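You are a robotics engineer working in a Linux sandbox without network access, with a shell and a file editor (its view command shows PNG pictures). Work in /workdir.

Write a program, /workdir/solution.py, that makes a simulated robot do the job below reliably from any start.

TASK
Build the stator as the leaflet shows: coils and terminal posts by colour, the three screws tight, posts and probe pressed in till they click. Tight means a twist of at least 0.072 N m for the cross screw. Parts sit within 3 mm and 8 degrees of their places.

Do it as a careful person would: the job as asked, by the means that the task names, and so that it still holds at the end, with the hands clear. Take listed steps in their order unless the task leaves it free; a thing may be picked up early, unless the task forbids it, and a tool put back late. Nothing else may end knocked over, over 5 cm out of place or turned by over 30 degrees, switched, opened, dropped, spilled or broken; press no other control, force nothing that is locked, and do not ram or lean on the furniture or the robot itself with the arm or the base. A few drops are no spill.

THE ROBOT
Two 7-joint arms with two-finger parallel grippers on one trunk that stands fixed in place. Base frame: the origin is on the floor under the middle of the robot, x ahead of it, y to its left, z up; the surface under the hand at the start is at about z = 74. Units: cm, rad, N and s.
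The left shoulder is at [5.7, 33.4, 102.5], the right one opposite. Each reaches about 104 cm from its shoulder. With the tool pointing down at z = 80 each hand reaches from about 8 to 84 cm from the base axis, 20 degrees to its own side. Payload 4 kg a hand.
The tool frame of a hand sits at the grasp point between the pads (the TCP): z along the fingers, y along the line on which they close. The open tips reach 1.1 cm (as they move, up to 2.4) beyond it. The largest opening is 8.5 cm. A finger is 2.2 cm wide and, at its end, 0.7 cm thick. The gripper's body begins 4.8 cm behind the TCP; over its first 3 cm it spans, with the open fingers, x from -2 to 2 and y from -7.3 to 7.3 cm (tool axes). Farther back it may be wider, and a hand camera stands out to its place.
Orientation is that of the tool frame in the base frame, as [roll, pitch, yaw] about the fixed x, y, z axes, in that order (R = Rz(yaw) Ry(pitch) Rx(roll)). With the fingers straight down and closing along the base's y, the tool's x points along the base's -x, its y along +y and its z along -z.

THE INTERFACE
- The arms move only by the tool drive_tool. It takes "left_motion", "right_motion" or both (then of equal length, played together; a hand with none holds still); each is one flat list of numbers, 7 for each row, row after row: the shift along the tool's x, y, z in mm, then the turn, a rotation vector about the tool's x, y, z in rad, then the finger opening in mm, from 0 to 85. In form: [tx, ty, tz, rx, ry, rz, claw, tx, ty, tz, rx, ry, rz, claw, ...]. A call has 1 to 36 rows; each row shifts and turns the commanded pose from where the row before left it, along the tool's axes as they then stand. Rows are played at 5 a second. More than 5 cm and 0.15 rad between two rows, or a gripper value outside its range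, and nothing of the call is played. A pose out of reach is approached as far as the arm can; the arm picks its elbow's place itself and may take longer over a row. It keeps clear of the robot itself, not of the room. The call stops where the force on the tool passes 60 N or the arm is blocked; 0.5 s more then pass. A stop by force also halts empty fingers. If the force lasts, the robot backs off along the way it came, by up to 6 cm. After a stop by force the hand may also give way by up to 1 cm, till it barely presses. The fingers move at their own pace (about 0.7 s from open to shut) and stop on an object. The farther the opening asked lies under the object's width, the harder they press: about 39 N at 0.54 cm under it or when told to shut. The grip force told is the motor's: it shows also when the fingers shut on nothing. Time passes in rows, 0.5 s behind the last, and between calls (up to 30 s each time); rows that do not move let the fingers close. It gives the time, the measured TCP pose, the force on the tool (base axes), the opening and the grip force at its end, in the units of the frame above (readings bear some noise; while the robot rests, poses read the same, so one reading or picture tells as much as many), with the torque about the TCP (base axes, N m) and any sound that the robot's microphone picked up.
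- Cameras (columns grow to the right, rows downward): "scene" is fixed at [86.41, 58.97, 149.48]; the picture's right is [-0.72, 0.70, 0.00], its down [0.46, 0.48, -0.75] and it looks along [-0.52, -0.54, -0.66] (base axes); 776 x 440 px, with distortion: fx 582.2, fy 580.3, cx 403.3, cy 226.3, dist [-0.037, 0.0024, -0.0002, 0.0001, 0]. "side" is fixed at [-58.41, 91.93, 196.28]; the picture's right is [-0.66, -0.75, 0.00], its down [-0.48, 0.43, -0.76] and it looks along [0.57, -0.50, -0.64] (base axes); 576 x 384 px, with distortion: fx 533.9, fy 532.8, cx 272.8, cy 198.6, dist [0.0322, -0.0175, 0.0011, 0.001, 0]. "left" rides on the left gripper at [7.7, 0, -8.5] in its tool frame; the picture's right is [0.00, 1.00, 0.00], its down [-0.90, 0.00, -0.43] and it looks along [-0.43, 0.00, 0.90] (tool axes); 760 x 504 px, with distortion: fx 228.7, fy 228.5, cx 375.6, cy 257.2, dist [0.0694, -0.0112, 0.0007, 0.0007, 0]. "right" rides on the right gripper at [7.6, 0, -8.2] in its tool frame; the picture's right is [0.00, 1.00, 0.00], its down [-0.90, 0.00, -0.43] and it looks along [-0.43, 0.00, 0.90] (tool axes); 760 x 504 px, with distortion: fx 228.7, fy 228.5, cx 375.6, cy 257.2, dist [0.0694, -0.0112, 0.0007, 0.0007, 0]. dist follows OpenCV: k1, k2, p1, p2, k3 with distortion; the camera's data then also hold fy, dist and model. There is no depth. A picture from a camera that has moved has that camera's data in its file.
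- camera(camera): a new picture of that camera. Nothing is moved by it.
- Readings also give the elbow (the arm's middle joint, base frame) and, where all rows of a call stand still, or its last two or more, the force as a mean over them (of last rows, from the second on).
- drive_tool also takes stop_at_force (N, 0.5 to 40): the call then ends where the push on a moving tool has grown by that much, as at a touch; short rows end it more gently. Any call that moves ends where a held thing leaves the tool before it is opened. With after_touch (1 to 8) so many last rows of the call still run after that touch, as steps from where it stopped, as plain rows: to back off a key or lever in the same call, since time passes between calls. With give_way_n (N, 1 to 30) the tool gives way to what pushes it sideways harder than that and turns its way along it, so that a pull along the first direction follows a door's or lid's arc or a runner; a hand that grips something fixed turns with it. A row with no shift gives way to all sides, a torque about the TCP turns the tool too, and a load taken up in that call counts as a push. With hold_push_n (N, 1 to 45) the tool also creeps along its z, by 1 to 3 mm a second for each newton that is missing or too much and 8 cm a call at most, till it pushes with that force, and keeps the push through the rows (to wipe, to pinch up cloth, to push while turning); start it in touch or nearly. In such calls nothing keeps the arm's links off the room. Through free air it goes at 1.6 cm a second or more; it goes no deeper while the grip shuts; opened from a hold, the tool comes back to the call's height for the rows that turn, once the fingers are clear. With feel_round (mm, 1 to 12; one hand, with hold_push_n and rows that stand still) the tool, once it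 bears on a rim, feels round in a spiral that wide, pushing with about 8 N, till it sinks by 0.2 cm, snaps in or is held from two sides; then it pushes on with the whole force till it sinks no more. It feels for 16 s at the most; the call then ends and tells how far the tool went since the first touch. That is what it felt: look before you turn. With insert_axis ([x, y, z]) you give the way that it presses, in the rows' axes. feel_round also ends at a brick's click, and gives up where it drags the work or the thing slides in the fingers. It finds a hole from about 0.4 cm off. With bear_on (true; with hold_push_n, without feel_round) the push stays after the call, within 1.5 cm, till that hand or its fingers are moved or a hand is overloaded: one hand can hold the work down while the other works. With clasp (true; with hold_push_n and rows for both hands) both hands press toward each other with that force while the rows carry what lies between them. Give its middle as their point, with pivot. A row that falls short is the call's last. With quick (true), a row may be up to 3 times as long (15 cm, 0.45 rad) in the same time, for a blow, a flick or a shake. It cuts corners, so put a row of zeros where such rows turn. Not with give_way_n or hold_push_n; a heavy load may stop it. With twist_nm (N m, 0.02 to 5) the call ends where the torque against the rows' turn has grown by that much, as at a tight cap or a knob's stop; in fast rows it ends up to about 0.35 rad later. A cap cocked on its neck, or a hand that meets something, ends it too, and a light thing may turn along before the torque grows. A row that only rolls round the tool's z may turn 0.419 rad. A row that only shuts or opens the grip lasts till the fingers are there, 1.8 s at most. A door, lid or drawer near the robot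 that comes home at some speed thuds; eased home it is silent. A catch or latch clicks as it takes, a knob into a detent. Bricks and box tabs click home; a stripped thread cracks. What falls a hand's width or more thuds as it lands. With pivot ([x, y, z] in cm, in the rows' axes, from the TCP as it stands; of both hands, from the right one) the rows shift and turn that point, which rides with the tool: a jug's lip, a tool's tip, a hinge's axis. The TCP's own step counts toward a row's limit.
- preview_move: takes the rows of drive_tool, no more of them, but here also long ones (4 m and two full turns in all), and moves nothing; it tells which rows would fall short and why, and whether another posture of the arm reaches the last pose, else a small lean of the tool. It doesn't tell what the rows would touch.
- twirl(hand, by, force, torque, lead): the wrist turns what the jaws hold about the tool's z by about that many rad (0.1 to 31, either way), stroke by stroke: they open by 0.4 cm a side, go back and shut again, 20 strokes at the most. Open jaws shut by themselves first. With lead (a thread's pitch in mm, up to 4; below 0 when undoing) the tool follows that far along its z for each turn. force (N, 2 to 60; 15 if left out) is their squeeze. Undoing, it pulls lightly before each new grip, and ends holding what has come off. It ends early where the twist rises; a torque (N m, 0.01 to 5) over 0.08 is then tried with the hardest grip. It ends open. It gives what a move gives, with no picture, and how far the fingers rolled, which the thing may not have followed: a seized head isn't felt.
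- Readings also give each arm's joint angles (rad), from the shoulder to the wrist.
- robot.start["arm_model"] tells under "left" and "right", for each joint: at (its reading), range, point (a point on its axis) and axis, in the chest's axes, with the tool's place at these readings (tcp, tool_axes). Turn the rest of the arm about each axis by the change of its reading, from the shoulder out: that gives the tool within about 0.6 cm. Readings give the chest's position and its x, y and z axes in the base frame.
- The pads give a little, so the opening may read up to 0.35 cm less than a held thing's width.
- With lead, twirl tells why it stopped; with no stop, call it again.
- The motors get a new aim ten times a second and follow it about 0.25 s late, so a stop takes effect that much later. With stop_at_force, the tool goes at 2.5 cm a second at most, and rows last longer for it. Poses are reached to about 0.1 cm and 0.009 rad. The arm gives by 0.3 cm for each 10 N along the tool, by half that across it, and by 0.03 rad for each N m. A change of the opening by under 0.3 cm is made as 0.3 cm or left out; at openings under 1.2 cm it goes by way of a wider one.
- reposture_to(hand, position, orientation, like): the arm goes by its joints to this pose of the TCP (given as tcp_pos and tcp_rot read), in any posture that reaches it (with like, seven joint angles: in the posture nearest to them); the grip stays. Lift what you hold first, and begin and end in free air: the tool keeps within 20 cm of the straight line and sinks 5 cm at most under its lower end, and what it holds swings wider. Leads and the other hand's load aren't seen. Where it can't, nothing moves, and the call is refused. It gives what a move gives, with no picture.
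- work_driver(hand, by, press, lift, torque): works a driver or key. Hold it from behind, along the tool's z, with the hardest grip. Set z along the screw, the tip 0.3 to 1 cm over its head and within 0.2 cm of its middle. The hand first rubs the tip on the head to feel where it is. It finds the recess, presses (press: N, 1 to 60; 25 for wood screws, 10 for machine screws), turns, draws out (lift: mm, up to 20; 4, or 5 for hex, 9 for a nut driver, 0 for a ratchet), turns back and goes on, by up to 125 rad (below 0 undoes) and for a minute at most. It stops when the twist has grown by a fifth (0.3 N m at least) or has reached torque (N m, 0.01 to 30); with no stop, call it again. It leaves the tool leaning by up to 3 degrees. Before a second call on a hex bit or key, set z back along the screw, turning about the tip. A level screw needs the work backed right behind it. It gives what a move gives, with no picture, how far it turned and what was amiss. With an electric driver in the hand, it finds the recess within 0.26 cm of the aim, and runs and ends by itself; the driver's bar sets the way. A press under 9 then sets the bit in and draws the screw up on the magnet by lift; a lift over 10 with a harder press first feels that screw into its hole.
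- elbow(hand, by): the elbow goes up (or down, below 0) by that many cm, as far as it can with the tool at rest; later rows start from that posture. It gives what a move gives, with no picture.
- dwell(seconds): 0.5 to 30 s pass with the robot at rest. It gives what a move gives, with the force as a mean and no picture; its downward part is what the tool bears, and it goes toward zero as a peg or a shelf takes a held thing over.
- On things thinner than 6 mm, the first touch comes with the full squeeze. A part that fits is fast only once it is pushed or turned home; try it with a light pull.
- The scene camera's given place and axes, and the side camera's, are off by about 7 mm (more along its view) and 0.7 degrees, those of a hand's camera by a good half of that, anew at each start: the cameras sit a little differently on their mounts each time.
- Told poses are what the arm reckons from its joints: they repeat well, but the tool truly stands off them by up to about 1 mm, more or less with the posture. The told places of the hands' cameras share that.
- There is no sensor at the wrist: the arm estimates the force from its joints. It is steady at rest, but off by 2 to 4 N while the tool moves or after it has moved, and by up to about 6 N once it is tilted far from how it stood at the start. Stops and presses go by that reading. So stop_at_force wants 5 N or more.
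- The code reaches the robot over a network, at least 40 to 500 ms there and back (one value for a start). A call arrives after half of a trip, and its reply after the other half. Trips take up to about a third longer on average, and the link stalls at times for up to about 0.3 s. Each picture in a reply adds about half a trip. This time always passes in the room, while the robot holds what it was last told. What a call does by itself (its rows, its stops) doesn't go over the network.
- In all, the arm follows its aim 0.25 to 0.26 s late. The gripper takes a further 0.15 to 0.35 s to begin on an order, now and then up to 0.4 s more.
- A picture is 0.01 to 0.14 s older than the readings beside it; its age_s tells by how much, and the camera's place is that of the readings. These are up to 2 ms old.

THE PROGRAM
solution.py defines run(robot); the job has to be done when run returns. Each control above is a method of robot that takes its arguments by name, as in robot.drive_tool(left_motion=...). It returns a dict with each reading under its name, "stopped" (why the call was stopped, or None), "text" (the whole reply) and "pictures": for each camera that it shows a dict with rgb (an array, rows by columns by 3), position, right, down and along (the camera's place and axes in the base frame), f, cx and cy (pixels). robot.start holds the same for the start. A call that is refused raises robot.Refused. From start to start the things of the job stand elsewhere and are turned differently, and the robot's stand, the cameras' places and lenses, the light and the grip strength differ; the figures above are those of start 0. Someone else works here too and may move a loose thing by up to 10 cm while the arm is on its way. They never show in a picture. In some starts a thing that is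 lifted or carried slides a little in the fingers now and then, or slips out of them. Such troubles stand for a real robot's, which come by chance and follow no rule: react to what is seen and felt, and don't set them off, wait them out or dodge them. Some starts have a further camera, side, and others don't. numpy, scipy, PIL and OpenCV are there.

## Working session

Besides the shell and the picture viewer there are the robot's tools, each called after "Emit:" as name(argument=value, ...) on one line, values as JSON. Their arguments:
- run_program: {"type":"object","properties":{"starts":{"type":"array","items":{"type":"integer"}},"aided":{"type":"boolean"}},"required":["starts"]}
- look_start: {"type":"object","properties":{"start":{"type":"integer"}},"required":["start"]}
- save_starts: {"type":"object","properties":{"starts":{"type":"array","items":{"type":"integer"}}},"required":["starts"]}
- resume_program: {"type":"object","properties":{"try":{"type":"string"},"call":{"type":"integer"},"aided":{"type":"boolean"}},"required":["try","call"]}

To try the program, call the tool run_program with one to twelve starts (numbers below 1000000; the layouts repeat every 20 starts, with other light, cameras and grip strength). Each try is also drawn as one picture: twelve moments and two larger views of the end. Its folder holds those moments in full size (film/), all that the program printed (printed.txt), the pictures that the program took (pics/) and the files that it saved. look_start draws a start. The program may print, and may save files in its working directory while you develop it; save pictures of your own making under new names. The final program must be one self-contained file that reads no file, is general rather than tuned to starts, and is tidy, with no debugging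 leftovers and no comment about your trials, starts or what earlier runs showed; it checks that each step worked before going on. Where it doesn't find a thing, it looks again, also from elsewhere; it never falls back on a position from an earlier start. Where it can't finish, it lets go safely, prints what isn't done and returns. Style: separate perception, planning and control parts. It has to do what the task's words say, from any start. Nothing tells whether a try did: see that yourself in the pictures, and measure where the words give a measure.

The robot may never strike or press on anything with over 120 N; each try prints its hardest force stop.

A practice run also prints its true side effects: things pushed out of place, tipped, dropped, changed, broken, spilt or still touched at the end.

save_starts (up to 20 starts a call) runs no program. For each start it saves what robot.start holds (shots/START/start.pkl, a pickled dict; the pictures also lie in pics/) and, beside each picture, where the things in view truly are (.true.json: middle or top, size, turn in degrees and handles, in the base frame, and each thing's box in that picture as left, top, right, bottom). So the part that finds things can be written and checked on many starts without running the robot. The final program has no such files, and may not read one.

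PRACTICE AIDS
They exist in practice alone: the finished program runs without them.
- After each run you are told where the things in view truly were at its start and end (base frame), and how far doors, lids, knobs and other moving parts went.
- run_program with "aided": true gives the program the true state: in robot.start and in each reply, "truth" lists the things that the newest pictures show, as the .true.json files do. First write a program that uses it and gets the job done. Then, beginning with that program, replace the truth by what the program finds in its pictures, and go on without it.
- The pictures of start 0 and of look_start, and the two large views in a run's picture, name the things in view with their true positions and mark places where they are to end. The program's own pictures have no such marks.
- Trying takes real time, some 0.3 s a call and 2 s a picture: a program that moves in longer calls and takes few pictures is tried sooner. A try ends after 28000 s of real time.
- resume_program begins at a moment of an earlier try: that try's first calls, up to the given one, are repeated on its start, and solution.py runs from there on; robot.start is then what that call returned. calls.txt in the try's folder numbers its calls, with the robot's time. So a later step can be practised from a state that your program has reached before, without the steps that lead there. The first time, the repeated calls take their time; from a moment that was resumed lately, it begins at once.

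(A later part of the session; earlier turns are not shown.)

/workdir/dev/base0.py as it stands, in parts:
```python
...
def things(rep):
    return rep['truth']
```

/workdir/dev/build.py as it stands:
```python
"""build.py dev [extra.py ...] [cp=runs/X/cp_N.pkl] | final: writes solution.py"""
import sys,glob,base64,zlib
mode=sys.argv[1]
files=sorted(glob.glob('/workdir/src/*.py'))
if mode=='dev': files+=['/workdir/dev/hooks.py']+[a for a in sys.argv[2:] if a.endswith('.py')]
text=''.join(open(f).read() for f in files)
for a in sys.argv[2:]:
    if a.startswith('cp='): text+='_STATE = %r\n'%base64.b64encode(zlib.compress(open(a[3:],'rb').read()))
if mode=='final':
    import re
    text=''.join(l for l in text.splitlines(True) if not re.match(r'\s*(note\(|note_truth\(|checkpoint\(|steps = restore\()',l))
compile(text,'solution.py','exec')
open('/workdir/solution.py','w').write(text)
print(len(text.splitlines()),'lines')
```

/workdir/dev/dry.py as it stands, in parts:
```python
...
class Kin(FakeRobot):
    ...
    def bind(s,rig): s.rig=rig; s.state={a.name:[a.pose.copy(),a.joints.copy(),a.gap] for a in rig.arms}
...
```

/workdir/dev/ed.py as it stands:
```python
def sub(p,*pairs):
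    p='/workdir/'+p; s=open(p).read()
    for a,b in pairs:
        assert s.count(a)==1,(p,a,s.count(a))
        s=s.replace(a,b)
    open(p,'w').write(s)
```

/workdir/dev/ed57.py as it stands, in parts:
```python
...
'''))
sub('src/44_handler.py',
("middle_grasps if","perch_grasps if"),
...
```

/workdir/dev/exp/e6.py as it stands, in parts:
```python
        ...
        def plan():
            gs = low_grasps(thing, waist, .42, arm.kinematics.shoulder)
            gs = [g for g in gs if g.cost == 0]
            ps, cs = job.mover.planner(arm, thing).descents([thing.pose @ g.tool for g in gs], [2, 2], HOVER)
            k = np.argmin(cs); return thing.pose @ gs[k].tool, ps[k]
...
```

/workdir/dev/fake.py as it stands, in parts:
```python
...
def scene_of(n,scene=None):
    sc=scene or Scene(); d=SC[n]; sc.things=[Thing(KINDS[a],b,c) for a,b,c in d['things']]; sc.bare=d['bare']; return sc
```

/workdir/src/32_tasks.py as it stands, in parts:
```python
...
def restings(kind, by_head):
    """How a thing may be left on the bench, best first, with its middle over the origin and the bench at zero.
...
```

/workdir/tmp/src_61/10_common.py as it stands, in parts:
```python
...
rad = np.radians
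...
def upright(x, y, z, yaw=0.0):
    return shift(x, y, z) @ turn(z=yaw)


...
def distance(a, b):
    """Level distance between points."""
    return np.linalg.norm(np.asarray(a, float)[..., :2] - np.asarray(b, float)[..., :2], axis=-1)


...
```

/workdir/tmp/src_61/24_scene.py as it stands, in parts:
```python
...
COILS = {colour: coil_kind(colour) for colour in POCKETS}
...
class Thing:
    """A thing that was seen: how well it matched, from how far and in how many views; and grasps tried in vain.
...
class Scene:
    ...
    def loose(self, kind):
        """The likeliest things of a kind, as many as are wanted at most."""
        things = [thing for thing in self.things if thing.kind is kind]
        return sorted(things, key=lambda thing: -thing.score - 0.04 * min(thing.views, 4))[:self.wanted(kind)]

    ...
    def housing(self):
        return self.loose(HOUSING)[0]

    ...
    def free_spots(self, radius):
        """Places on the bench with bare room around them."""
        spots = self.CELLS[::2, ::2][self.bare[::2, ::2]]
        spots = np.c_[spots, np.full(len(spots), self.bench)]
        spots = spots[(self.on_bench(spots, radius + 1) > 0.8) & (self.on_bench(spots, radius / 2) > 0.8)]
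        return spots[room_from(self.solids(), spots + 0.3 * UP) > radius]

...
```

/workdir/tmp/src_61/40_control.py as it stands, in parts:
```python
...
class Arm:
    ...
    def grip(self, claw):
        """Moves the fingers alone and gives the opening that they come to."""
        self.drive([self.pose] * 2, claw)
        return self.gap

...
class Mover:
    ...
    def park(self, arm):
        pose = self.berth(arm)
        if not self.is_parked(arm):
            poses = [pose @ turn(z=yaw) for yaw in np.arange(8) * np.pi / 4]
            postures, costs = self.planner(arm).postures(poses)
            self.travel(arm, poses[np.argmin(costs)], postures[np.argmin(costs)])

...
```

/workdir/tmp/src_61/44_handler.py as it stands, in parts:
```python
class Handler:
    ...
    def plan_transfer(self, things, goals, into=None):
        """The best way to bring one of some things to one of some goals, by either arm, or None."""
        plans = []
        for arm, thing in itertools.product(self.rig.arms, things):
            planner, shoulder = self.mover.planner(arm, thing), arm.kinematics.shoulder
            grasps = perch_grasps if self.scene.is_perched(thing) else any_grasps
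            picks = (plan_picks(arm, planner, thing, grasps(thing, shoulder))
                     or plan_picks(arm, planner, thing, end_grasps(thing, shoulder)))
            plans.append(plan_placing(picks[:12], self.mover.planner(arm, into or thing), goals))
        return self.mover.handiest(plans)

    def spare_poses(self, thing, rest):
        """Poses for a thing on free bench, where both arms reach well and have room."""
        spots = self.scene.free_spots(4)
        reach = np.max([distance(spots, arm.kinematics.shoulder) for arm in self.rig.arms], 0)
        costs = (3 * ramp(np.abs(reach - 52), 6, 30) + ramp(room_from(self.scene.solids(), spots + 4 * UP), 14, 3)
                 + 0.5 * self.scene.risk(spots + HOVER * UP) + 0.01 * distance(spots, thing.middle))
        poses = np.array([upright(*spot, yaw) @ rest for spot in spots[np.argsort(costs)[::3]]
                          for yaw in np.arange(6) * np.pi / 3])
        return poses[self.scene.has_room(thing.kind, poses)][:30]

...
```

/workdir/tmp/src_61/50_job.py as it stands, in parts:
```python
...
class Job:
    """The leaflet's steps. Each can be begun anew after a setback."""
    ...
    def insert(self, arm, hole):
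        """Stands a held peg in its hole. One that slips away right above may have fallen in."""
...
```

```bash
cd /workdir && python - <<'E'
import sys; sys.path.insert(0,'dev')
from ed import sub
sub('src/44_handler.py',
('''        """Poses for a thing on free bench, where both arms reach well and have room."""
''','''        """Poses for a thing on free bench, where both arms reach well and have room.

        A coil that is left lying points its pin at the robot, from where it is easiest to stand up.
        """
        yaws = rad([160, 180, 200] if thing.kind.toppled and rest[2, 2] < 0.8 else np.arange(0, 360, 60))
'''),
('''        poses = np.array([upright(*spot, yaw) @ rest for spot in spots[np.argsort(costs)[::3]]
                          for yaw in np.arange(6) * np.pi / 3])
''','''        poses = np.array([upright(*spot, yaw) @ rest for spot in spots[np.argsort(costs)[::3]] for yaw in yaws])
'''),
('picks[:12]','picks[:18]'))
E
grep -n "toppled" src/24_scene.py | head -4; grep -n "^def rad\|^rad" src/10_common.py
cat > dev/t110.py <<'E'
"""How many moves does restage need to stand random toppled coils up?"""
from dry import *
from multiprocessing import Pool
def one(n):
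    rng=np.random.default_rng(n); out=[]
    r=Kin(n); job=Job(r); r.bind(job.rig); scene_of(n,job.scene); sc=job.scene; h=job.handler
    for a in job.rig.arms: a.grip(2.0); job.mover.park(a)
    kind=COILS['red']; first=sc.loose(kind)[0]; sc.things.remove(first)
    for k in range(8):
        spots=sc.free_spots(3.2); mid=(first.middle+sc.housing.middle)/2
        spots=spots[distance(spots,mid)<30]; spot=spots[rng.integers(len(spots))]
        g=rng.choice([0,1,2,3],p=[.15,.35,.15,.35])
        t=Thing(kind,upright(*spot,rng.uniform(0,6.3))@restings(kind,False)[1+g]); sc.things.append(t)
        res=''
        for m in range(4):
            for i,rest in enumerate(restings(kind,False)):
                goals=h.spare_poses(t,rest); plan=h.plan_transfer([t],goals)
                if plan: break
            if not plan: res+='-'; break
            t.pose=goals[plan.goal]; res+='S' if i==0 else 'e' if plan.grasp.lengthwise else 'm'
            if i==0: break
        out.append(res); sc.things.remove(t)
        if '-' in res: print(n,spot,g,res,flush=True)
    return out
if __name__=='__main__':
    print(Counter(sum(Pool(2).map(one,range(20)),[])))
E
cd dev && time OMP_NUM_THREADS=1 timeout 560 python t110.py
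```

```text
19:    toppled: tuple = ()
32:    kind.toppled = [replace(kind, pattern=toppled_pattern(colour, down), outline=toppled_outline(colour),
33:                            rest=toppled(down)) for down in rad([0, 119, 180, 241])]
419:        things += [Thing(kind, fitted.pose, match * (0.15 + fitted.share)) for guise in kind.toppled if self.surveyed
26:rad = np.radians
Counter({'S': 125, 'mS': 25, 'eS': 10})
real	3m34.986s
user	6m30.462s
sys	0m0.728s
```

```bash
cd /workdir; for d in runs/05[0-9]_start* runs/061_start*; do if grep -q "Not done" $d/printed.txt 2>/dev/null; then echo "== $d"; cut -c1-110 $d/printed.txt | head -12; fi; done; echo; cat runs/059_start*/printed.txt runs/061_start*/printed.txt | sed 's/^[^:]*: //' | cut -c1-60 | sort | uniq -c | sort -rn
```

```text
== runs/054_start72
blue post: no blue post is to be had
Not done: blue post, red post, yellow post, probe, putting the screwdriver back
== runs/056_start81
blue coils: the blue coil has got away
tightening screw 2: the left arm finds no way
tightening screw 2: the handover failed
tightening screw 2: the screwdriver has got away
tightening screw 2: the screwdriver couldn't be picked up
tightening screw 2: the screwdriver couldn't be picked up
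tightening screw 2: no screwdriver is to be had
Not done: tightening screw 2, tightening screw 3, laying the screwdriver down, blue post, red post, yellow pos
== runs/057_start2
topple 0: the screwdriver has got away
topple 0: no screwdriver is to be had
Not done: topple 0, topple 1, topple 2
== runs/057_start4
topple 0: the screwdriver has got away
topple 0: the screwdriver isn't back in its place
topple 0: no screwdriver is to be had
Not done: topple 0, topple 1, topple 2
== runs/057_start9
topple 0: the screwdriver has got away
topple 0: no screwdriver is to be had
Not done: topple 0, topple 1, topple 2
== runs/059_start100
red coils: the red coil has got away
probe: the probe has got away
probe: no probe is to be had
Not done: probe, putting the screwdriver back
== runs/059_start99
tightening screw 1: the screwdriver doesn't sit straight in the hand
tightening screw 1: the housing has been moved
tightening screw 1: the housing has been moved
tightening screw 1: the housing has been moved
tightening screw 2: the screwdriver doesn't sit straight in the hand
tightening screw 2: the housing has been moved
tightening screw 2: the housing has been moved
tightening screw 2: the housing has been moved
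tightening screw 2: the housing has been moved
tightening screw 2: the housing has been moved
tightening screw 2: the housing has been moved
tightening screw 2: the screwdriver has got away
== runs/061_start102
red coils: the red coil has got away
red coils: the red coil couldn't be picked up
red coils: the red coil has got away
red coils: the red coil has got away
red coils: the red coil has got away
red coils: the red coil has got away
red coils: the red coil has got away
red coils: the red coil has got away
Not done: red coils, yellow coils, blue coils, ring, screw 1, screw 2, screw 3, tightening screw 1, tightening

     21 The stator is built.
     14 the red coil has got away
      9 the housing has been moved
      8 the screw has got away
      7 the screwdriver doesn't sit straight in the hand
      4 the blue coil has got away
      3 the yellow coil has got away
      3 the screwdriver has got away
      2 the blue post has got away
      1 tightening screw 2, tightening screw 3, laying the screwdriv
      1 the red coil couldn't be picked up
      1 the probe has got away
      1 the left arm finds no way
      1 the handover failed
      1 red coils, yellow coils, blue coils, ring, screw 1, screw 2,
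      1 probe, putting the screwdriver back
      1 no probe is to be had
```

```bash
cd /workdir && python dev/build.py final && python dev/lint.py; diff tmp/final61.py solution.py; cp solution.py tmp/final67.py; (cd dev && OMP_NUM_THREADS=1 timeout 400 python dry.py 2 6 16 | cut -c1-200)
```

```text
3162 lines
unused ['__getitem__']
unused local rack_outline {'eye'}
unused local leaflet_outline {'eye'}
attrs never read []
1909c1909,1912
<     """Grasps across a coil that has fallen over. A hand that leans toward the pin can stand it up again."""
---
>     """Grasps across a coil that has fallen over. A hand that leans toward the pin can stand it up again.
> 
>     Both fingers must get down to the bench, or the coil rolls out from under the higher one.
>     """
1915,1917c1918,1923
<     ways = ((apply(ground, (50, 0, 0)), rad([(15, 0), (25, 0), (35, 0), (45, 0)])), (shoulder, LEANS))
<     return [replace(grasp, cost=0.3 * grasp.cost, slack=0.4) for toward, leans in ways
<             for grasp in low_grasps(thing, ground, held, 3.45, 5.5, toward, leans)]
---
>     ways = ((apply(ground, (50, 0, 0)), rad([(8, 0), (15, 0), (25, 0), (35, 0), (45, 0)])),
>             (apply(ground, (-50, 0, 0)), rad([(10, 0), (20, 0), (30, 0)])), (shoulder, LEANS))
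>     grasps = [grasp for toward, leans in ways for grasp in low_grasps(thing, ground, held, 3.45, 5.5, toward, leans)]
>     slopes = [abs((thing.pose @ grasp.tool)[2, 1]) for grasp in grasps]
>     return [replace(grasp, cost=0.3 * grasp.cost + 8 * slope, slack=0.4)
>             for grasp, slope in zip(grasps, slopes) if slope < 0.13]
2524c2530
<             plans.append(plan_placing(picks[:12], self.mover.planner(arm, into or thing), goals))
---
>             plans.append(plan_placing(picks[:18], self.mover.planner(arm, into or thing), goals))
2528c2534,2538
<         """Poses for a thing on free bench, where both arms reach well and have room."""
---
>         """Poses for a thing on free bench, where both arms reach well and have room.
> 
>         A coil that is left lying points its pin at the robot, from where it is easiest to stand up.
>         """
>         yaws = rad([160, 180, 200] if thing.kind.toppled and rest[2, 2] < 0.8 else np.arange(0, 360, 60))
2533,2534c2543
<         poses = np.array([upright(*spot, yaw) @ rest for spot in spots[np.argsort(costs)[::3]]
<                           for yaw in np.arange(6) * np.pi / 3])
---
>         poses = np.array([upright(*spot, yaw) @ rest for spot in spots[np.argsort(costs)[::3]] for yaw in yaws])
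2 sim 1257 cpu 54 ok redCL redCL lowCL lowCL lueCL lueCL ringL crewR crewL crewR DRVR <0> <0> <0> (down) luePR redPR lowPR robeR
6 sim 1287 cpu 61 ok redCL redCL lowCL lowCL lueCL lueCL ringL crewR crewR (down) crewR crewR DRVR <6> <6> <0> (down) luePR redPR lowPR robeR
16 sim 1417 cpu 74 ok redCL redCR lowCR lowCL (down) lowCR lueCR lueCL ringL crewL crewR crewR DRVR (down) DRVL <6> <8> <0> (down) luePR redPR lowPR robeR DRVR (down)
```

Emit:
run_program(starts=[114,115,116,117,118,119,120,121,122,123,124,125])

```text
start 114: the program ran to its end; ended at 1938 s after 659 calls; force stops 1, the hardest at 60 N; side effects: none; picture: runs/067_start114/film.png
truly, at the start (base frame, cm): stator housing middle [35.4, -6.1, 77.3], turned 130.0 degrees; red stator coil middle [29.6, 13.4, 77.1], turned 106.0 degrees; yellow stator coil middle [46.0, 10.5, 77.1], turned 180.0 degrees; blue stator coil middle [40.7, 23.2, 77.1], turned -158.0 degrees; red stator coil middle [48.7, 26.7, 77.1], turned 177.0 degrees; yellow stator coil middle [37.3, 9.0, 77.1], turned 89.0 degrees; blue stator coil middle [34.2, 20.8, 77.1], turned -54.0 degrees; connection ring middle [29.8, -28.0, 74.9], turned -42.0 degrees; cross screw middle [50.9, -6.5, 74.4], turned 14.0 degrees; cross screw middle [55.8, -6.7, 74.3], turned 124.0 degrees; cross screw middle [41.7, -32.0, 74.3], turned -98.0 degrees; red terminal post middle [61.4, -22.3, 74.7], turned 168.0 degrees; yellow terminal post middle [54.0, -37.8, 74.7], turned -179.0 degrees; blue terminal post middle [68.1, -20.0, 74.7], turned -13.0 degrees; temperature probe middle [62.6, -44.1, 74.7], turned -72.0 degrees; leaflet middle [71.5, 5.2, 87.3], turned -89.0 degrees
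truly, at the end (base frame, cm): stator housing middle [35.4, -6.1, 77.3], turned 130.0 degrees; red stator coil middle [37.6, -8.5, 78.4], turned -50.0 degrees; yellow stator coil middle [32.3, -6.7, 78.4], turned -170.0 degrees; blue stator coil middle [36.6, -3.0, 78.4], turned 70.0 degrees; red stator coil middle [33.4, -3.6, 78.4], turned 131.0 degrees; yellow stator coil middle [38.6, -5.5, 78.4], turned 11.0 degrees; blue stator coil middle [34.3, -9.2, 78.4], turned -111.0 degrees; connection ring middle [36.1, -5.5, 81.5], turned 130.0 degrees; cross screw middle [29.5, -4.5, 80.7], turned 32.0 degrees; cross screw middle [36.0, -12.2, 80.7], turned -22.0 degrees; cross screw middle [40.1, -2.1, 80.7], turned 173.0 degrees; red terminal post middle [39.6, -7.6, 83.2], turned -93.0 degrees; yellow terminal post middle [34.6, -1.8, 83.2], turned -113.0 degrees; blue terminal post middle [32.1, -9.0, 83.2], turned -127.0 degrees; temperature probe middle [31.4, -1.3, 79.8], turned -124.0 degrees; cross screwdriver middle [32.0, -44.9, 75.5], turned 3.0 degrees
The stator is built.

start 115: the program ran to its end; ended at 2788 s after 885 calls; force stops 0; side effects: none; picture: runs/067_start115/film.png
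truly, at the start (base frame, cm): stator housing middle [48.2, 1.8, 77.3], turned -113.0 degrees; red stator coil middle [36.7, 20.8, 77.1], turned 36.0 degrees; yellow stator coil middle [53.7, 18.1, 77.1], turned 35.0 degrees; blue stator coil middle [31.3, 50.2, 77.1], turned -22.0 degrees; red stator coil middle [32.7, 37.6, 77.1], turned 107.0 degrees; yellow stator coil middle [46.2, 23.6, 77.1], turned -160.0 degrees; blue stator coil middle [40.8, 31.2, 77.1], turned -90.0 degrees; connection ring middle [36.2, -21.0, 74.9], turned 172.0 degrees; cross screw middle [61.4, 2.0, 74.3], turned 21.0 degrees; cross screw middle [63.1, -12.9, 74.3], turned 3.0 degrees; cross screw middle [63.7, -4.8, 74.3], turned -17.0 degrees; red terminal post middle [62.6, -26.9, 74.7], turned -71.0 degrees; yellow terminal post middle [69.3, -23.0, 74.7], turned 4.0 degrees; blue terminal post middle [63.6, -21.2, 74.7], turned 22.0 degrees; temperature probe middle [51.4, -39.4, 74.7], turned 73.0 degrees; cross screwdriver middle [37.9, -34.7, 75.5], turned 6.0 degrees
truly, at the end (base frame, cm): stator housing middle [48.3, 1.7, 77.3], turned -113.0 degrees; red stator coil middle [49.6, 4.7, 78.4], turned 68.0 degrees; yellow stator coil middle [50.2, -0.9, 78.4], turned -53.0 degrees; blue stator coil middle [45.1, 1.3, 78.4], turned -173.0 degrees; red stator coil middle [47.0, -1.3, 78.4], turned -114.0 degrees; yellow stator coil middle [46.3, 4.3, 78.4], turned 127.0 degrees; blue stator coil middle [51.5, 2.1, 78.4], turned 7.0 degrees; connection ring middle [47.4, 2.1, 81.5], turned -113.0 degrees; cross screw middle [49.6, -4.3, 80.7], turned -154.0 degrees; cross screw middle [53.4, 4.9, 80.7], turned -99.0 degrees; cross screw middle [42.7, 4.0, 80.7], turned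 -75.0 degrees; red terminal post middle [47.7, 6.1, 83.2], turned -32.0 degrees; yellow terminal post middle [44.7, -0.9, 83.2], turned -51.0 degrees; blue terminal post middle [52.3, 0.1, 83.2], turned -83.0 degrees; temperature probe middle [45.8, -4.1, 79.8], turned -127.0 degrees; cross screwdriver middle [39.0, -34.8, 75.5], turned 5.0 degrees
blue coils: the blue coil has got away
ring: the ring has got away
tightening screw 2: the screw doesn't get tight
The stator is built.

start 116: the program ran to its end; ended at 2137 s after 696 calls; force stops 0; side effects: none; picture: runs/067_start116/film.png
truly, at the start (base frame, cm): stator housing middle [67.6, -3.0, 77.3], turned -69.0 degrees; red stator coil middle [48.9, 2.6, 77.1], turned 75.0 degrees; yellow stator coil middle [50.0, 26.3, 77.1], turned -164.0 degrees; blue stator coil middle [58.9, 36.0, 77.1], turned 87.0 degrees; red stator coil middle [69.3, 32.6, 77.1], turned -166.0 degrees; yellow stator coil middle [58.5, 13.7, 77.1], turned 46.0 degrees; blue stator coil middle [43.4, 27.4, 77.1], turned -158.0 degrees; connection ring middle [47.7, -20.2, 74.9], turned 168.0 degrees; cross screw middle [53.8, -3.2, 74.3], turned -140.0 degrees; cross screw middle [60.4, -18.1, 74.3], turned -122.0 degrees; cross screw middle [63.0, -25.0, 74.3], turned 115.0 degrees; red terminal post middle [62.0, -32.8, 74.7], turned -160.0 degrees; yellow terminal post middle [57.5, -31.9, 74.7], turned -80.0 degrees; blue terminal post middle [76.8, -29.2, 74.7], turned -160.0 degrees; temperature probe middle [57.7, -25.4, 74.7], turned -180.0 degrees; cross screwdriver middle [50.4, -41.0, 75.5], turned -14.0 degrees
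truly, at the end (base frame, cm): stator housing middle [67.6, -3.0, 77.3], turned -69.0 degrees; red stator coil middle [68.8, -5.9, 78.4], turned -68.0 degrees; yellow stator coil middle [70.8, -3.5, 78.4], turned -7.0 degrees; blue stator coil middle [69.7, -0.5, 78.4], turned 52.0 degrees; red stator coil middle [66.5, 0.0, 78.4], turned 111.0 degrees; yellow stator coil middle [64.5, -2.4, 78.4], turned 171.0 degrees; blue stator coil middle [65.6, -5.5, 78.4], turned -129.0 degrees; connection ring middle [66.9, -3.3, 81.5], turned -69.0 degrees; cross screw middle [72.7, -6.4, 80.7], turned 24.0 degrees; cross screw middle [69.1, 2.9, 80.7], turned 176.0 degrees; cross screw middle [62.0, -5.2, 80.7], turned 23.0 degrees; red terminal post middle [64.2, -0.2, 83.2], turned -130.0 degrees; yellow terminal post middle [67.0, -7.3, 83.2], turned -115.0 degrees; blue terminal post middle [71.8, -1.4, 83.2], turned -130.0 degrees; temperature probe middle [69.9, -8.9, 79.8], turned -129.0 degrees; cross screwdriver middle [51.5, -40.9, 75.5], turned -14.0 degrees
The stator is built.

start 117: the program ran to its end; ended at 2215 s after 751 calls; force stops 0; side effects: none; picture: runs/067_start117/film.png
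truly, at the start (base frame, cm): stator housing middle [56.9, 1.6, 77.3], turned -16.0 degrees; red stator coil middle [44.7, 14.9, 77.1], turned -134.0 degrees; yellow stator coil middle [56.1, 29.1, 77.1], turned 111.0 degrees; blue stator coil middle [38.9, 41.0, 77.1], turned 0.0 degrees; red stator coil middle [61.7, 41.9, 77.1], turned 63.0 degrees; yellow stator coil middle [41.4, 8.1, 77.1], turned 31.0 degrees; blue stator coil middle [45.0, 29.0, 77.1], turned -112.0 degrees; connection ring middle [43.4, -16.9, 74.9], turned 20.0 degrees; cross screw middle [72.8, -17.4, 74.3], turned -104.0 degrees; cross screw middle [71.0, -11.4, 74.3], turned 30.0 degrees; cross screw middle [67.8, -19.7, 74.4], turned 118.0 degrees; red terminal post middle [50.9, -35.3, 74.7], turned 171.0 degrees; yellow terminal post middle [45.3, -42.3, 74.7], turned -56.0 degrees; blue terminal post middle [63.0, -23.0, 76.1], turned -90.0 degrees; temperature probe middle [68.9, -36.6, 74.7], turned 141.0 degrees; cross screwdriver middle [50.4, -28.9, 75.5], turned 1.0 degrees
truly, at the end (base frame, cm): stator housing middle [56.9, 1.7, 77.3], turned -16.0 degrees; red stator coil middle [53.8, 2.6, 78.4], turned 163.0 degrees; yellow stator coil middle [54.5, -0.5, 78.4], turned -135.0 degrees; blue stator coil middle [57.7, -1.4, 78.4], turned -76.0 degrees; red stator coil middle [60.0, 0.8, 78.4], turned -16.0 degrees; yellow stator coil middle [59.2, 3.9, 78.4], turned 45.0 degrees; blue stator coil middle [56.1, 4.8, 78.4], turned 105.0 degrees; connection ring middle [56.6, 0.8, 81.5], turned -16.0 degrees; cross screw middle [55.2, -4.2, 80.7], turned -49.0 degrees; cross screw middle [62.6, 3.7, 80.7], turned -158.0 degrees; cross screw middle [53.0, 6.4, 80.7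], turned -108.0 degrees; red terminal post middle [52.6, 0.6, 83.2], turned -92.0 degrees; yellow terminal post middle [59.9, -1.5, 83.2], turned -93.0 degrees; blue terminal post middle [58.1, 5.9, 83.2], turned -61.0 degrees; temperature probe middle [62.9, 0.0, 79.8], turned -92.0 degrees; cross screwdriver middle [51.4, -29.2, 75.9], turned 0.0 degrees
blue coils: the blue coil has got away
tightening screw 2: the screwdriver has got away
tightening screw 2: the screwdriver has got away
tightening screw 2: the screwdriver has got away
The stator is built.

start 118: the program ran to its end; ended at 2693 s after 968 calls; force stops 0; side effects: none; picture: runs/067_start118/film.png
truly, at the start (base frame, cm): stator housing middle [57.5, -9.9, 77.3], turned 175.0 degrees; red stator coil middle [43.2, -4.3, 77.1], turned 62.0 degrees; yellow stator coil middle [67.4, 14.2, 77.1], turned 33.0 degrees; blue stator coil middle [54.9, 28.0, 77.1], turned -65.0 degrees; red stator coil middle [57.5, 19.5, 77.1], turned -134.0 degrees; yellow stator coil middle [63.5, 3.6, 77.1], turned -67.0 degrees; blue stator coil middle [43.0, 5.3, 77.1], turned -28.0 degrees; connection ring middle [38.0, -29.9, 74.9], turned -71.0 degrees; cross screw middle [70.8, -13.9, 74.3], turned -48.0 degrees; cross screw middle [58.1, -32.4, 74.3], turned -112.0 degrees; cross screw middle [69.2, -29.1, 74.3], turned -39.0 degrees; red terminal post middle [73.2, -45.5, 74.7], turned 41.0 degrees; yellow terminal post middle [71.5, -50.5, 74.7], turned -109.0 degrees; blue terminal post middle [57.4, -37.0, 74.7], turned -163.0 degrees; temperature probe middle [67.2, -58.9, 74.7], turned -89.0 degrees; cross screwdriver middle [46.4, -46.2, 75.5], turned -8.0 degrees
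truly, at the end (base frame, cm): stator housing middle [57.5, -9.9, 77.3], turned 175.0 degrees; red stator coil middle [60.8, -10.1, 78.4], turned -3.0 degrees; yellow stator coil middle [59.4, -7.1, 78.4], turned 57.0 degrees; blue stator coil middle [59.0, -12.8, 78.4], turned -64.0 degrees; red stator coil middle [54.4, -9.6, 78.4], turned 175.0 degrees; yellow stator coil middle [55.8, -12.6, 78.4], turned -125.0 degrees; blue stator coil middle [56.2, -6.9, 78.4], turned 117.0 degrees; connection ring middle [57.6, -8.9, 81.5], turned 176.0 degrees; cross screw middle [62.2, -13.8, 80.7], turned -143.0 degrees; cross screw middle [52.3, -13.0, 80.7], turned -132.0 degrees; cross screw middle [58.0, -3.8, 80.7], turned -170.0 degrees; red terminal post middle [61.5, -7.9, 83.2], turned -149.0 degrees; yellow terminal post middle [53.9, -7.3, 83.2], turned -154.0 degrees; blue terminal post middle [57.2, -14.2, 83.2], turned -125.0 degrees; temperature probe middle [51.3, -9.4, 79.8], turned -79.0 degrees; cross screwdriver middle [47.4, -46.3, 75.5], turned -10.0 degrees
screw 3: the screw has got away
tightening screw 2: the screwdriver doesn't sit straight in the hand
The stator is built.

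start 119: the program ran to its end; ended at 1795 s after 584 calls; force stops 0; side effects: none; picture: runs/067_start119/film.png
truly, at the start (base frame, cm): stator housing middle [62.7, 6.9, 77.3], turned -101.0 degrees; red stator coil middle [43.9, 12.2, 77.1], turned -130.0 degrees; yellow stator coil middle [66.0, 23.1, 77.1], turned 44.0 degrees; blue stator coil middle [53.9, 28.6, 77.1], turned 21.0 degrees; red stator coil middle [55.8, 37.8, 77.1], turned -9.0 degrees; yellow stator coil middle [54.0, 18.9, 77.1], turned -105.0 degrees; blue stator coil middle [45.4, 27.6, 77.1], turned 109.0 degrees; connection ring middle [44.0, -17.3, 74.9], turned 69.0 degrees; cross screw middle [52.4, -4.5, 74.3], turned -5.0 degrees; cross screw middle [57.3, -12.2, 74.3], turned -172.0 degrees; cross screw middle [70.6, -11.8, 74.3], turned 72.0 degrees; red terminal post middle [76.0, -15.0, 74.7], turned 173.0 degrees; yellow terminal post middle [81.0, -22.2, 74.7], turned -74.0 degrees; blue terminal post middle [67.8, -20.0, 74.7], turned -87.0 degrees; temperature probe middle [68.3, -36.3, 74.7], turned -51.0 degrees; cross screwdriver middle [45.4, -35.4, 75.5], turned 18.0 degrees
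truly, at the end (base frame, cm): stator housing middle [62.7, 6.8, 77.3], turned -101.0 degrees; red stator coil middle [62.2, 3.7, 78.4], turned -101.0 degrees; yellow stator coil middle [60.3, 8.9, 78.4], turned 140.0 degrees; blue stator coil middle [65.8, 7.9, 78.4], turned 19.0 degrees; red stator coil middle [63.3, 10.0, 78.4], turned 80.0 degrees; yellow stator coil middle [65.2, 4.7, 78.4], turned -41.0 degrees; blue stator coil middle [59.7, 5.7, 78.4], turned -161.0 degrees; connection ring middle [61.9, 7.0, 81.5], turned -100.0 degrees; cross screw middle [56.7, 8.0, 80.7], turned 71.0 degrees; cross screw middle [65.2, 1.3, 80.7], turned -130.0 degrees; cross screw middle [67.1, 11.1, 80.7], turned -74.0 degrees; red terminal post middle [61.3, 11.0, 83.2], turned -67.0 degrees; yellow terminal post middle [59.9, 3.5, 83.2], turned -90.0 degrees; blue terminal post middle [67.1, 6.0, 83.2], turned -71.0 degrees; temperature probe middle [61.5, 0.7, 79.8], turned -25.0 degrees; cross screwdriver middle [46.3, -35.3, 75.5], turned 17.0 degrees
The stator is built.

start 120: the program ran to its end; ended at 1049 s after 397 calls; force stops 0; side effects: none; picture: runs/067_start120/film.png
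truly, at the start (base frame, cm): stator housing middle [41.1, 1.2, 77.3], turned -26.0 degrees; red stator coil middle [33.6, 17.3, 77.1], turned 15.0 degrees; yellow stator coil middle [57.7, 25.7, 77.1], turned -81.0 degrees; blue stator coil middle [33.5, 44.4, 77.1], turned 132.0 degrees; red stator coil middle [48.4, 30.8, 77.1], turned 9.0 degrees; yellow stator coil middle [42.5, 20.5, 77.1], turned -7.0 degrees; blue stator coil middle [33.8, 27.3, 77.1], turned 22.0 degrees; connection ring middle [32.1, -24.6, 74.9], turned -97.0 degrees; cross screw middle [39.9, -12.3, 74.3], turned 153.0 degrees; cross screw middle [61.2, -3.7, 74.3], turned -24.0 degrees; cross screw middle [59.2, -7.5, 74.4], turned 104.0 degrees; red terminal post middle [53.0, -31.6, 76.1], turned -90.0 degrees; yellow terminal post middle [53.0, -35.2, 76.1], turned -90.0 degrees; blue terminal post middle [56.1, -16.5, 74.7], turned 87.0 degrees; temperature probe middle [57.9, -25.8, 74.7], turned 16.0 degrees; leaflet middle [77.1, -10.7, 87.3], turned -82.0 degrees
truly, at the end (base frame, cm): stator housing middle [41.1, 1.2, 77.3], turned -26.0 degrees; red stator coil middle [38.2, 2.7, 78.4], turned 154.0 degrees; yellow stator coil middle [43.9, 3.0, 78.4], turned 33.0 degrees; blue stator coil middle [40.9, 4.4, 78.4], turned 94.0 degrees; red stator coil middle [44.0, -0.2, 78.4], turned -27.0 degrees; yellow stator coil middle [38.4, -0.6, 78.4], turned -146.0 degrees; blue stator coil middle [41.3, -2.0, 78.4], turned -86.0 degrees; connection ring middle [46.9, -3.0, 78.7], turned -20.0 degrees; cross screw middle [39.9, -12.3, 74.3], turned 153.0 degrees; cross screw middle [61.2, -3.7, 74.3], turned -24.0 degrees; cross screw middle [59.2, -7.5, 74.4], turned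 104.0 degrees; red terminal post middle [53.0, -31.6, 76.1], turned -90.0 degrees; yellow terminal post middle [53.0, -35.2, 76.1], turned -90.0 degrees; blue terminal post middle [56.1, -16.5, 74.7], turned 87.0 degrees; temperature probe middle [57.9, -25.8, 74.7], turned 16.0 degrees; cross screwdriver middle [35.6, -41.2, 75.5], turned -16.0 degrees
ring: the ring has got away
ring: no ring is to be had
Not done: ring, screw 1, screw 2, screw 3, tightening screw 1, tightening screw 2, tightening screw 3, laying the screwdriver down, blue post, red post, yellow post, probe, putting the screwdriver back

start 121: the program ran to its end; ended at 1869 s after 611 calls; force stops 0; side effects: none; picture: runs/067_start121/film.png
truly, at the start (base frame, cm): stator housing middle [57.5, 10.5, 77.3], turned 82.0 degrees; red stator coil middle [37.7, 19.1, 77.1], turned 167.0 degrees; yellow stator coil middle [67.7, 33.3, 77.1], turned -82.0 degrees; blue stator coil middle [39.4, 36.8, 77.1], turned 17.0 degrees; red stator coil middle [65.8, 40.9, 77.1], turned 110.0 degrees; yellow stator coil middle [56.0, 25.1, 77.1], turned -18.0 degrees; blue stator coil middle [51.1, 31.7, 77.1], turned 61.0 degrees; connection ring middle [41.8, -8.2, 74.9], turned 16.0 degrees; cross screw middle [57.1, -10.6, 74.4], turned -111.0 degrees; cross screw middle [57.5, -17.2, 74.3], turned -54.0 degrees; cross screw middle [69.6, -24.9, 74.3], turned 50.0 degrees; red terminal post middle [63.0, -30.2, 76.1], turned -139.0 degrees; yellow terminal post middle [75.5, -25.0, 74.7], turned 152.0 degrees; blue terminal post middle [68.0, -31.6, 74.7], turned 118.0 degrees; temperature probe middle [55.2, -36.3, 74.7], turned 60.0 degrees; cross screwdriver middle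 [47.8, -27.3, 75.5], turned -1.0 degrees
truly, at the end (base frame, cm): stator housing middle [57.5, 10.5, 77.3], turned 82.0 degrees; red stator coil middle [57.0, 7.3, 78.4], turned -100.0 degrees; yellow stator coil middle [60.0, 8.5, 78.4], turned -39.0 degrees; blue stator coil middle [54.4, 9.4, 78.4], turned -158.0 degrees; red stator coil middle [58.0, 13.7, 78.4], turned 82.0 degrees; yellow stator coil middle [54.9, 12.6, 78.4], turned 142.0 degrees; blue stator coil middle [60.4, 11.7, 78.4], turned 21.0 degrees; connection ring middle [58.3, 10.4, 81.5], turned 82.0 degrees; cross screw middle [54.7, 16.0, 80.7], turned -78.0 degrees; cross screw middle [63.5, 9.7, 80.7], turned -126.0 degrees; red terminal post middle [59.1, 6.4, 83.2], turned -103.0 degrees; yellow terminal post middle [60.2, 14.0, 83.2], turned 67.0 degrees; blue terminal post middle [53.1, 11.1, 83.2], turned -123.0 degrees; temperature probe middle [58.4, 16.8, 79.8], turned 8.0 degrees; cross screwdriver middle [48.6, -27.3, 75.5], turned 0.0 degrees
The stator is built.

start 122: the program ran to its end; ended at 2775 s after 963 calls; force stops 0; side effects: none; picture: runs/067_start122/film.png
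truly, at the start (base frame, cm): stator housing middle [58.1, 13.3, 77.3], turned 52.0 degrees; red stator coil middle [34.9, 8.5, 77.1], turned 18.0 degrees; yellow stator coil middle [55.0, 31.2, 77.1], turned 124.0 degrees; blue stator coil middle [33.1, 26.6, 77.1], turned -19.0 degrees; red stator coil middle [50.7, 39.2, 77.1], turned -38.0 degrees; yellow stator coil middle [43.4, 26.2, 77.1], turned 154.0 degrees; blue stator coil middle [32.5, 37.1, 77.1], turned -10.0 degrees; connection ring middle [43.0, -15.0, 74.9], turned 8.0 degrees; cross screw middle [63.8, 0.4, 74.3], turned 172.0 degrees; cross screw middle [52.7, -0.6, 74.3], turned 13.0 degrees; cross screw middle [67.6, -11.4, 74.3], turned 71.0 degrees; red terminal post middle [68.8, -16.8, 74.7], turned -3.0 degrees; yellow terminal post middle [52.9, -14.7, 74.7], turned 159.0 degrees; blue terminal post middle [62.9, -16.7, 74.7], turned 150.0 degrees; temperature probe middle [69.3, -27.8, 74.7], turned -88.0 degrees; cross screwdriver middle [41.0, -30.3, 75.5], turned 19.0 degrees
truly, at the end (base frame, cm): stator housing middle [58.1, 13.3, 77.3], turned 52.0 degrees; red stator coil middle [60.0, 15.8, 78.4], turned 52.0 degrees; yellow stator coil middle [56.8, 16.2, 78.4], turned 112.0 degrees; blue stator coil middle [54.8, 13.7, 78.4], turned 172.0 degrees; red stator coil middle [56.1, 10.7, 78.4], turned -130.0 degrees; yellow stator coil middle [59.3, 10.2, 78.4], turned -70.0 degrees; blue stator coil middle [61.3, 12.8, 78.4], turned -8.0 degrees; connection ring middle [58.7, 12.7, 81.5], turned 52.0 degrees; cross screw middle [62.9, 9.5, 80.7], turned -70.0 degrees; cross screw middle [58.4, 19.3, 80.7], turned -85.0 degrees; cross screw middle [52.2, 11.5, 80.7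], turned -38.0 degrees; red terminal post middle [57.4, 8.9, 83.2], turned -38.0 degrees; yellow terminal post middle [62.1, 14.9, 83.2], turned 6.0 degrees; blue terminal post middle [54.5, 16.0, 83.2], turned -115.0 degrees; temperature probe middle [61.9, 18.2, 79.8], turned -51.0 degrees; cross screwdriver middle [42.0, -30.4, 74.8], turned 18.0 degrees
yellow coils: the yellow coil has got away
yellow coils: the yellow coil has got away
yellow coils: the yellow coil couldn't be picked up
yellow coils: the yellow coil couldn't be picked up
yellow coils: the yellow coil couldn't be picked up
yellow coils: the yellow coil has got away
blue coils: the blue coil has got away
screw 2: the screw has got away
tightening screw 2: the screwdriver has got away
blue post: the blue post has got away
The stator is built.

start 123: the program ran to its end; ended at 2039 s after 698 calls; force stops 0; side effects: none; picture: runs/067_start123/film.png
truly, at the start (base frame, cm): stator housing middle [42.0, -9.0, 77.3], turned -144.0 degrees; red stator coil middle [37.7, 6.1, 77.1], turned -89.0 degrees; yellow stator coil middle [51.1, 12.2, 77.1], turned 91.0 degrees; blue stator coil middle [39.3, 29.1, 77.1], turned 16.0 degrees; red stator coil middle [53.0, 37.7, 77.1], turned -47.0 degrees; yellow stator coil middle [61.9, -0.8, 77.1], turned 97.0 degrees; blue stator coil middle [39.4, 14.3, 77.1], turned -110.0 degrees; connection ring middle [39.8, -28.0, 74.9], turned 166.0 degrees; cross screw middle [61.6, -9.0, 74.3], turned 47.0 degrees; cross screw middle [66.2, -25.1, 74.3], turned 9.0 degrees; cross screw middle [70.3, -25.1, 74.4], turned -124.0 degrees; red terminal post middle [78.3, -25.3, 74.7], turned -142.0 degrees; yellow terminal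 post middle [60.7, -46.0, 74.7], turned -52.0 degrees; blue terminal post middle [71.1, -19.9, 74.7], turned -54.0 degrees; temperature probe middle [52.5, -56.9, 74.7], turned -120.0 degrees; cross screwdriver middle [43.1, -42.0, 75.5], turned 5.0 degrees
truly, at the end (base frame, cm): stator housing middle [42.0, -9.0, 77.3], turned -144.0 degrees; red stator coil middle [39.4, -10.9, 78.4], turned -144.0 degrees; yellow stator coil middle [41.7, -5.8, 78.4], turned 96.0 degrees; blue stator coil middle [45.0, -10.3, 78.4], turned -24.0 degrees; red stator coil middle [44.6, -7.1, 78.4], turned 36.0 degrees; yellow stator coil middle [42.4, -12.3, 78.4], turned -83.0 degrees; blue stator coil middle [39.1, -7.7, 78.4], turned 156.0 degrees; connection ring middle [41.5, -8.3, 81.5], turned -144.0 degrees; cross screw middle [40.0, -14.8, 80.7], turned 18.0 degrees; cross screw middle [48.1, -8.9, 80.7], turned -139.0 degrees; cross screw middle [38.4, -4.1, 80.7], turned -131.0 degrees; red terminal post middle [43.8, -5.0, 83.2], turned -143.0 degrees; yellow terminal post middle [37.7, -9.5, 83.2], turned -128.0 degrees; blue terminal post middle [44.7, -12.5, 83.2], turned -115.0 degrees; temperature probe middle [36.9, -12.7, 79.8], turned -54.0 degrees; cross screwdriver middle [44.1, -41.9, 75.5], turned 4.0 degrees
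screw 1: the screw has got away
red post: the red post has got away
The stator is built.

start 124: the program ran to its end; ended at 1811 s after 588 calls; force stops 0; side effects: none; picture: runs/067_start124/film.png
truly, at the start (base frame, cm): stator housing middle [34.0, 9.3, 77.3], turned 179.0 degrees; red stator coil middle [38.5, 28.3, 77.1], turned 100.0 degrees; yellow stator coil middle [52.5, 20.2, 77.1], turned 53.0 degrees; blue stator coil middle [34.3, 35.7, 77.1], turned 140.0 degrees; red stator coil middle [49.4, 34.7, 77.1], turned -53.0 degrees; yellow stator coil middle [50.7, 12.4, 77.1], turned -73.0 degrees; blue stator coil middle [27.9, 23.2, 77.1], turned 156.0 degrees; connection ring middle [31.3, -20.8, 74.9], turned 10.0 degrees; cross screw middle [45.9, 0.4, 74.3], turned 18.0 degrees; cross screw middle [48.8, 1.4, 74.3], turned -111.0 degrees; cross screw middle [53.1, -23.3, 74.3], turned -134.0 degrees; red terminal post middle [59.8, -24.3, 74.7], turned -73.0 degrees; yellow terminal post middle [41.5, -22.1, 74.7], turned -96.0 degrees; blue terminal post middle [59.2, -19.2, 74.7], turned -87.0 degrees; temperature probe middle [61.2, -34.0, 74.7], turned -58.0 degrees; leaflet middle [72.7, 8.7, 87.3], turned -96.0 degrees
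truly, at the end (base frame, cm): stator housing middle [34.0, 9.2, 77.3], turned 179.0 degrees; red stator coil middle [30.8, 9.3, 78.4], turned 179.0 degrees; yellow stator coil middle [35.6, 12.0, 78.4], turned 59.0 degrees; blue stator coil middle [32.4, 12.0, 78.4], turned 119.0 degrees; red stator coil middle [37.2, 9.1, 78.4], turned -1.0 degrees; yellow stator coil middle [32.3, 6.4, 78.4], turned -121.0 degrees; blue stator coil middle [35.5, 6.3, 78.4], turned -61.0 degrees; connection ring middle [34.0, 10.0, 81.5], turned 179.0 degrees; cross screw middle [34.1, 15.3, 80.7], turned 108.0 degrees; cross screw middle [38.9, 5.6, 80.7], turned -30.0 degrees; cross screw middle [28.9, 5.8, 80.7], turned -149.0 degrees; red terminal post middle [37.8, 11.3, 83.2], turned -100.0 degrees; yellow terminal post middle [30.2, 11.4, 83.2], turned -120.0 degrees; blue terminal post middle [33.9, 4.8, 83.2], turned -26.0 degrees; temperature probe middle [27.7, 9.3, 79.8], turned -76.0 degrees; cross screwdriver middle [32.7, -30.8, 75.5], turned -3.0 degrees
The stator is built.

start 125: the program ran to its end; ended at 3045 s after 961 calls; force stops 0; side effects: none; picture: runs/067_start125/film.png
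truly, at the start (base frame, cm): stator housing middle [56.9, 2.3, 77.3], turned 29.0 degrees; red stator coil middle [57.0, 19.0, 77.1], turned -44.0 degrees; yellow stator coil middle [49.6, 25.1, 77.1], turned -163.0 degrees; blue stator coil middle [48.6, 48.9, 77.1], turned -6.0 degrees; red stator coil middle [55.1, 31.8, 77.1], turned -13.0 degrees; yellow stator coil middle [74.1, 16.4, 77.1], turned 114.0 degrees; blue stator coil middle [51.0, 38.3, 77.1], turned 108.0 degrees; connection ring middle [52.5, -18.8, 74.9], turned 10.0 degrees; cross screw middle [70.1, 3.5, 74.3], turned -8.0 degrees; cross screw middle [70.8, -5.4, 74.3], turned 178.0 degrees; cross screw middle [81.4, -17.2, 74.4], turned 174.0 degrees; red terminal post middle [82.5, -21.8, 74.7], turned 19.0 degrees; yellow terminal post middle [74.5, -26.4, 74.7], turned 104.0 degrees; blue terminal post middle [62.5, -17.6, 74.7], turned 35.0 degrees; temperature probe middle [83.0, -32.3, 74.7], turned -19.0 degrees; cross screwdriver middle [52.2, -34.7, 75.5], turned 1.0 degrees
truly, at the end (base frame, cm): stator housing middle [56.9, 2.3, 77.3], turned 29.0 degrees; red stator coil middle [54.0, 0.7, 78.4], turned -152.0 degrees; yellow stator coil middle [56.8, -1.0, 78.4], turned -92.0 degrees; blue stator coil middle [59.6, 0.7, 78.4], turned -31.0 degrees; red stator coil middle [59.7, 3.9, 78.4], turned 31.0 degrees; yellow stator coil middle [56.9, 5.6, 78.4], turned 91.0 degrees; blue stator coil middle [54.1, 3.9, 78.4], turned 149.0 degrees; connection ring middle [57.3, 1.6, 81.5], turned 29.0 degrees; cross screw middle [50.8, 2.9, 80.7], turned 69.0 degrees; cross screw middle [59.5, 7.8, 80.7], turned -96.0 degrees; cross screw middle [59.9, -3.0, 80.7], turned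 -135.0 degrees; red terminal post middle [54.6, -1.4, 83.2], turned -94.0 degrees; yellow terminal post middle [61.2, 2.3, 83.2], turned -56.0 degrees; blue terminal post middle [54.7, 6.2, 83.2], turned -60.0 degrees; temperature probe middle [62.4, 5.4, 79.8], turned -64.0 degrees; cross screwdriver middle [52.2, -33.7, 75.5], turned 0.0 degrees
tightening screw 3: the screw doesn't get tight
tightening screw 3: the screwdriver couldn't be picked up
The stator is built.
```

```bash
cd /workdir; cat dev/t94.py; ls runs/067_start120/pics | tr '\n' ' ' | cut -c1-1500; echo; ls runs/067_start121/pics | grep png | tail -8; sed -n 185,215p runs/067_start120/calls.txt | awk '{printf "%s:%s:%s ", $1,$2,substr($4,1,3)}'; ls runs/067_start120/film
```

```text
from lib import *
# t94.py rundir x y z radius pics...
d='/workdir/runs/'+sys.argv[1]; p=np.array(list(map(float,sys.argv[2:5]))); R=float(sys.argv[5]); ims=[]
for k in sys.argv[6:]:
    f=glob.glob(f'{d}/pics/{int(k):03d}_*.png')[0]; j=json.load(open(f[:-3]+'json')); j=j.get('camera',j) if isinstance(j.get('camera'),dict) else j
    rgb=np.array(Image.open(f).convert('RGB')); q=p-np.array(j['position']); c=np.array([q@np.array(j[a]) for a in ('right','down','along')])
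    uv=np.array([j['cx'],j['cy']])+j['f']*c[:2]/c[2]; r=R*j['f']/np.linalg.norm(q); s=330/(2*r)
    im=cv2.warpAffine(rgb,np.array([[s,0,-(uv[0]-r)*s],[0,s,-(uv[1]-r)*s]]),(330,330),flags=cv2.INTER_CUBIC) if R else cv2.resize(rgb,(497,330))
    cv2.putText(im,k,(5,18),0,.6,(255,255,255),2); ims.append(Image.fromarray(im))
mont(ims,min(len(ims),5 if R else 3),'/workdir/tmp/m.png')
000_left.json 000_left.png 000_right.json 000_right.png 000_scene.json 000_scene.png 000_side.json 000_side.png 006_left.json 006_left.png 009_left.json 009_left.png 013_left.json 013_left.png 016_left.json 016_left.png 020_right.json 020_right.png 022_right.json 022_right.png 026_right.json 026_right.png 029_right.json 029_right.png 038_right.json 038_right.png 041_right.json 041_right.png 044_right.json 044_right.png 054_left.json 054_left.png 057_left.json 057_left.png 059_left.json 059_left.png 063_left.json 063_left.png 074_left.json 074_left.png 082_left.json 082_left.png 085_left.json 085_left.png 098_left.json 098_left.png 107_left.json 107_left.png 110_left.json 110_left.png 122_left.json 122_left.png 132_left.json 132_left.png 135_left.json 135_left.png 146_left.json 146_left.png 155_left.json 155_left.png 159_left.json 159_left.png 166_left.json 166_left.png 173_left.json 173_left.png 177_left.json 177_left.png 186_left.json 186_left.png 194_left.json 194_left.png 197_left.json 197_left.png 209_left.json 209_left.png 212_left.json 212_left.png 214_left.json 214_left.png 216_left.json 216_left.png 218_left.json 218_left.png 221_left.json 221_left.png 223_left.json 223_left.png 225_left.json 225_left.png 227_left.json 227_left.png 229_left.json 229_left.png 232_left.json 232_left.png 235_right.json 235_right.png 238_left.json 238_left.png 240_left.json 240_left.png 243_left.json 243_left.png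 246_right.json 246_right.png 248_right.json 248_right.png 251_right.json 251

555_right.png
577_right.png
579_right.png
582_right.png
603_left.png
622_right.png
645_left.png
663_left.png
185:400.2:rep 186:400.3:cam 187:411.6:rep 188:411.8:cam 189:418.1:rep 190:418.2:cam 191:425.5:rep 192:425.6:cam 193:428.1:rep 194:428.2:cam 195:430.7:rep 196:430.9:cam 197:437.8:rep 198:437.9:cam 199:442.4:rep 200:444.5:rep 201:444.6:cam 202:447.2:rep 203:451.3:rep 204:451.4:cam 205:454.8:rep 206:454.9:cam 207:465.7:rep 208:465.9:cam 209:469.1:rep 210:479.2:rep 211:479.3:cam 212:483.0:rep 213:483.1:cam 214:495.2:rep 215:495.3:cam 00_0s.png
01_33s.png
02_111s.png
03_140s.png
04_175s.png
05_247s.png
06_309s.png
07_438s.png
08_553s.png
09_692s.png
10_959s.png
11_1049s.png
```

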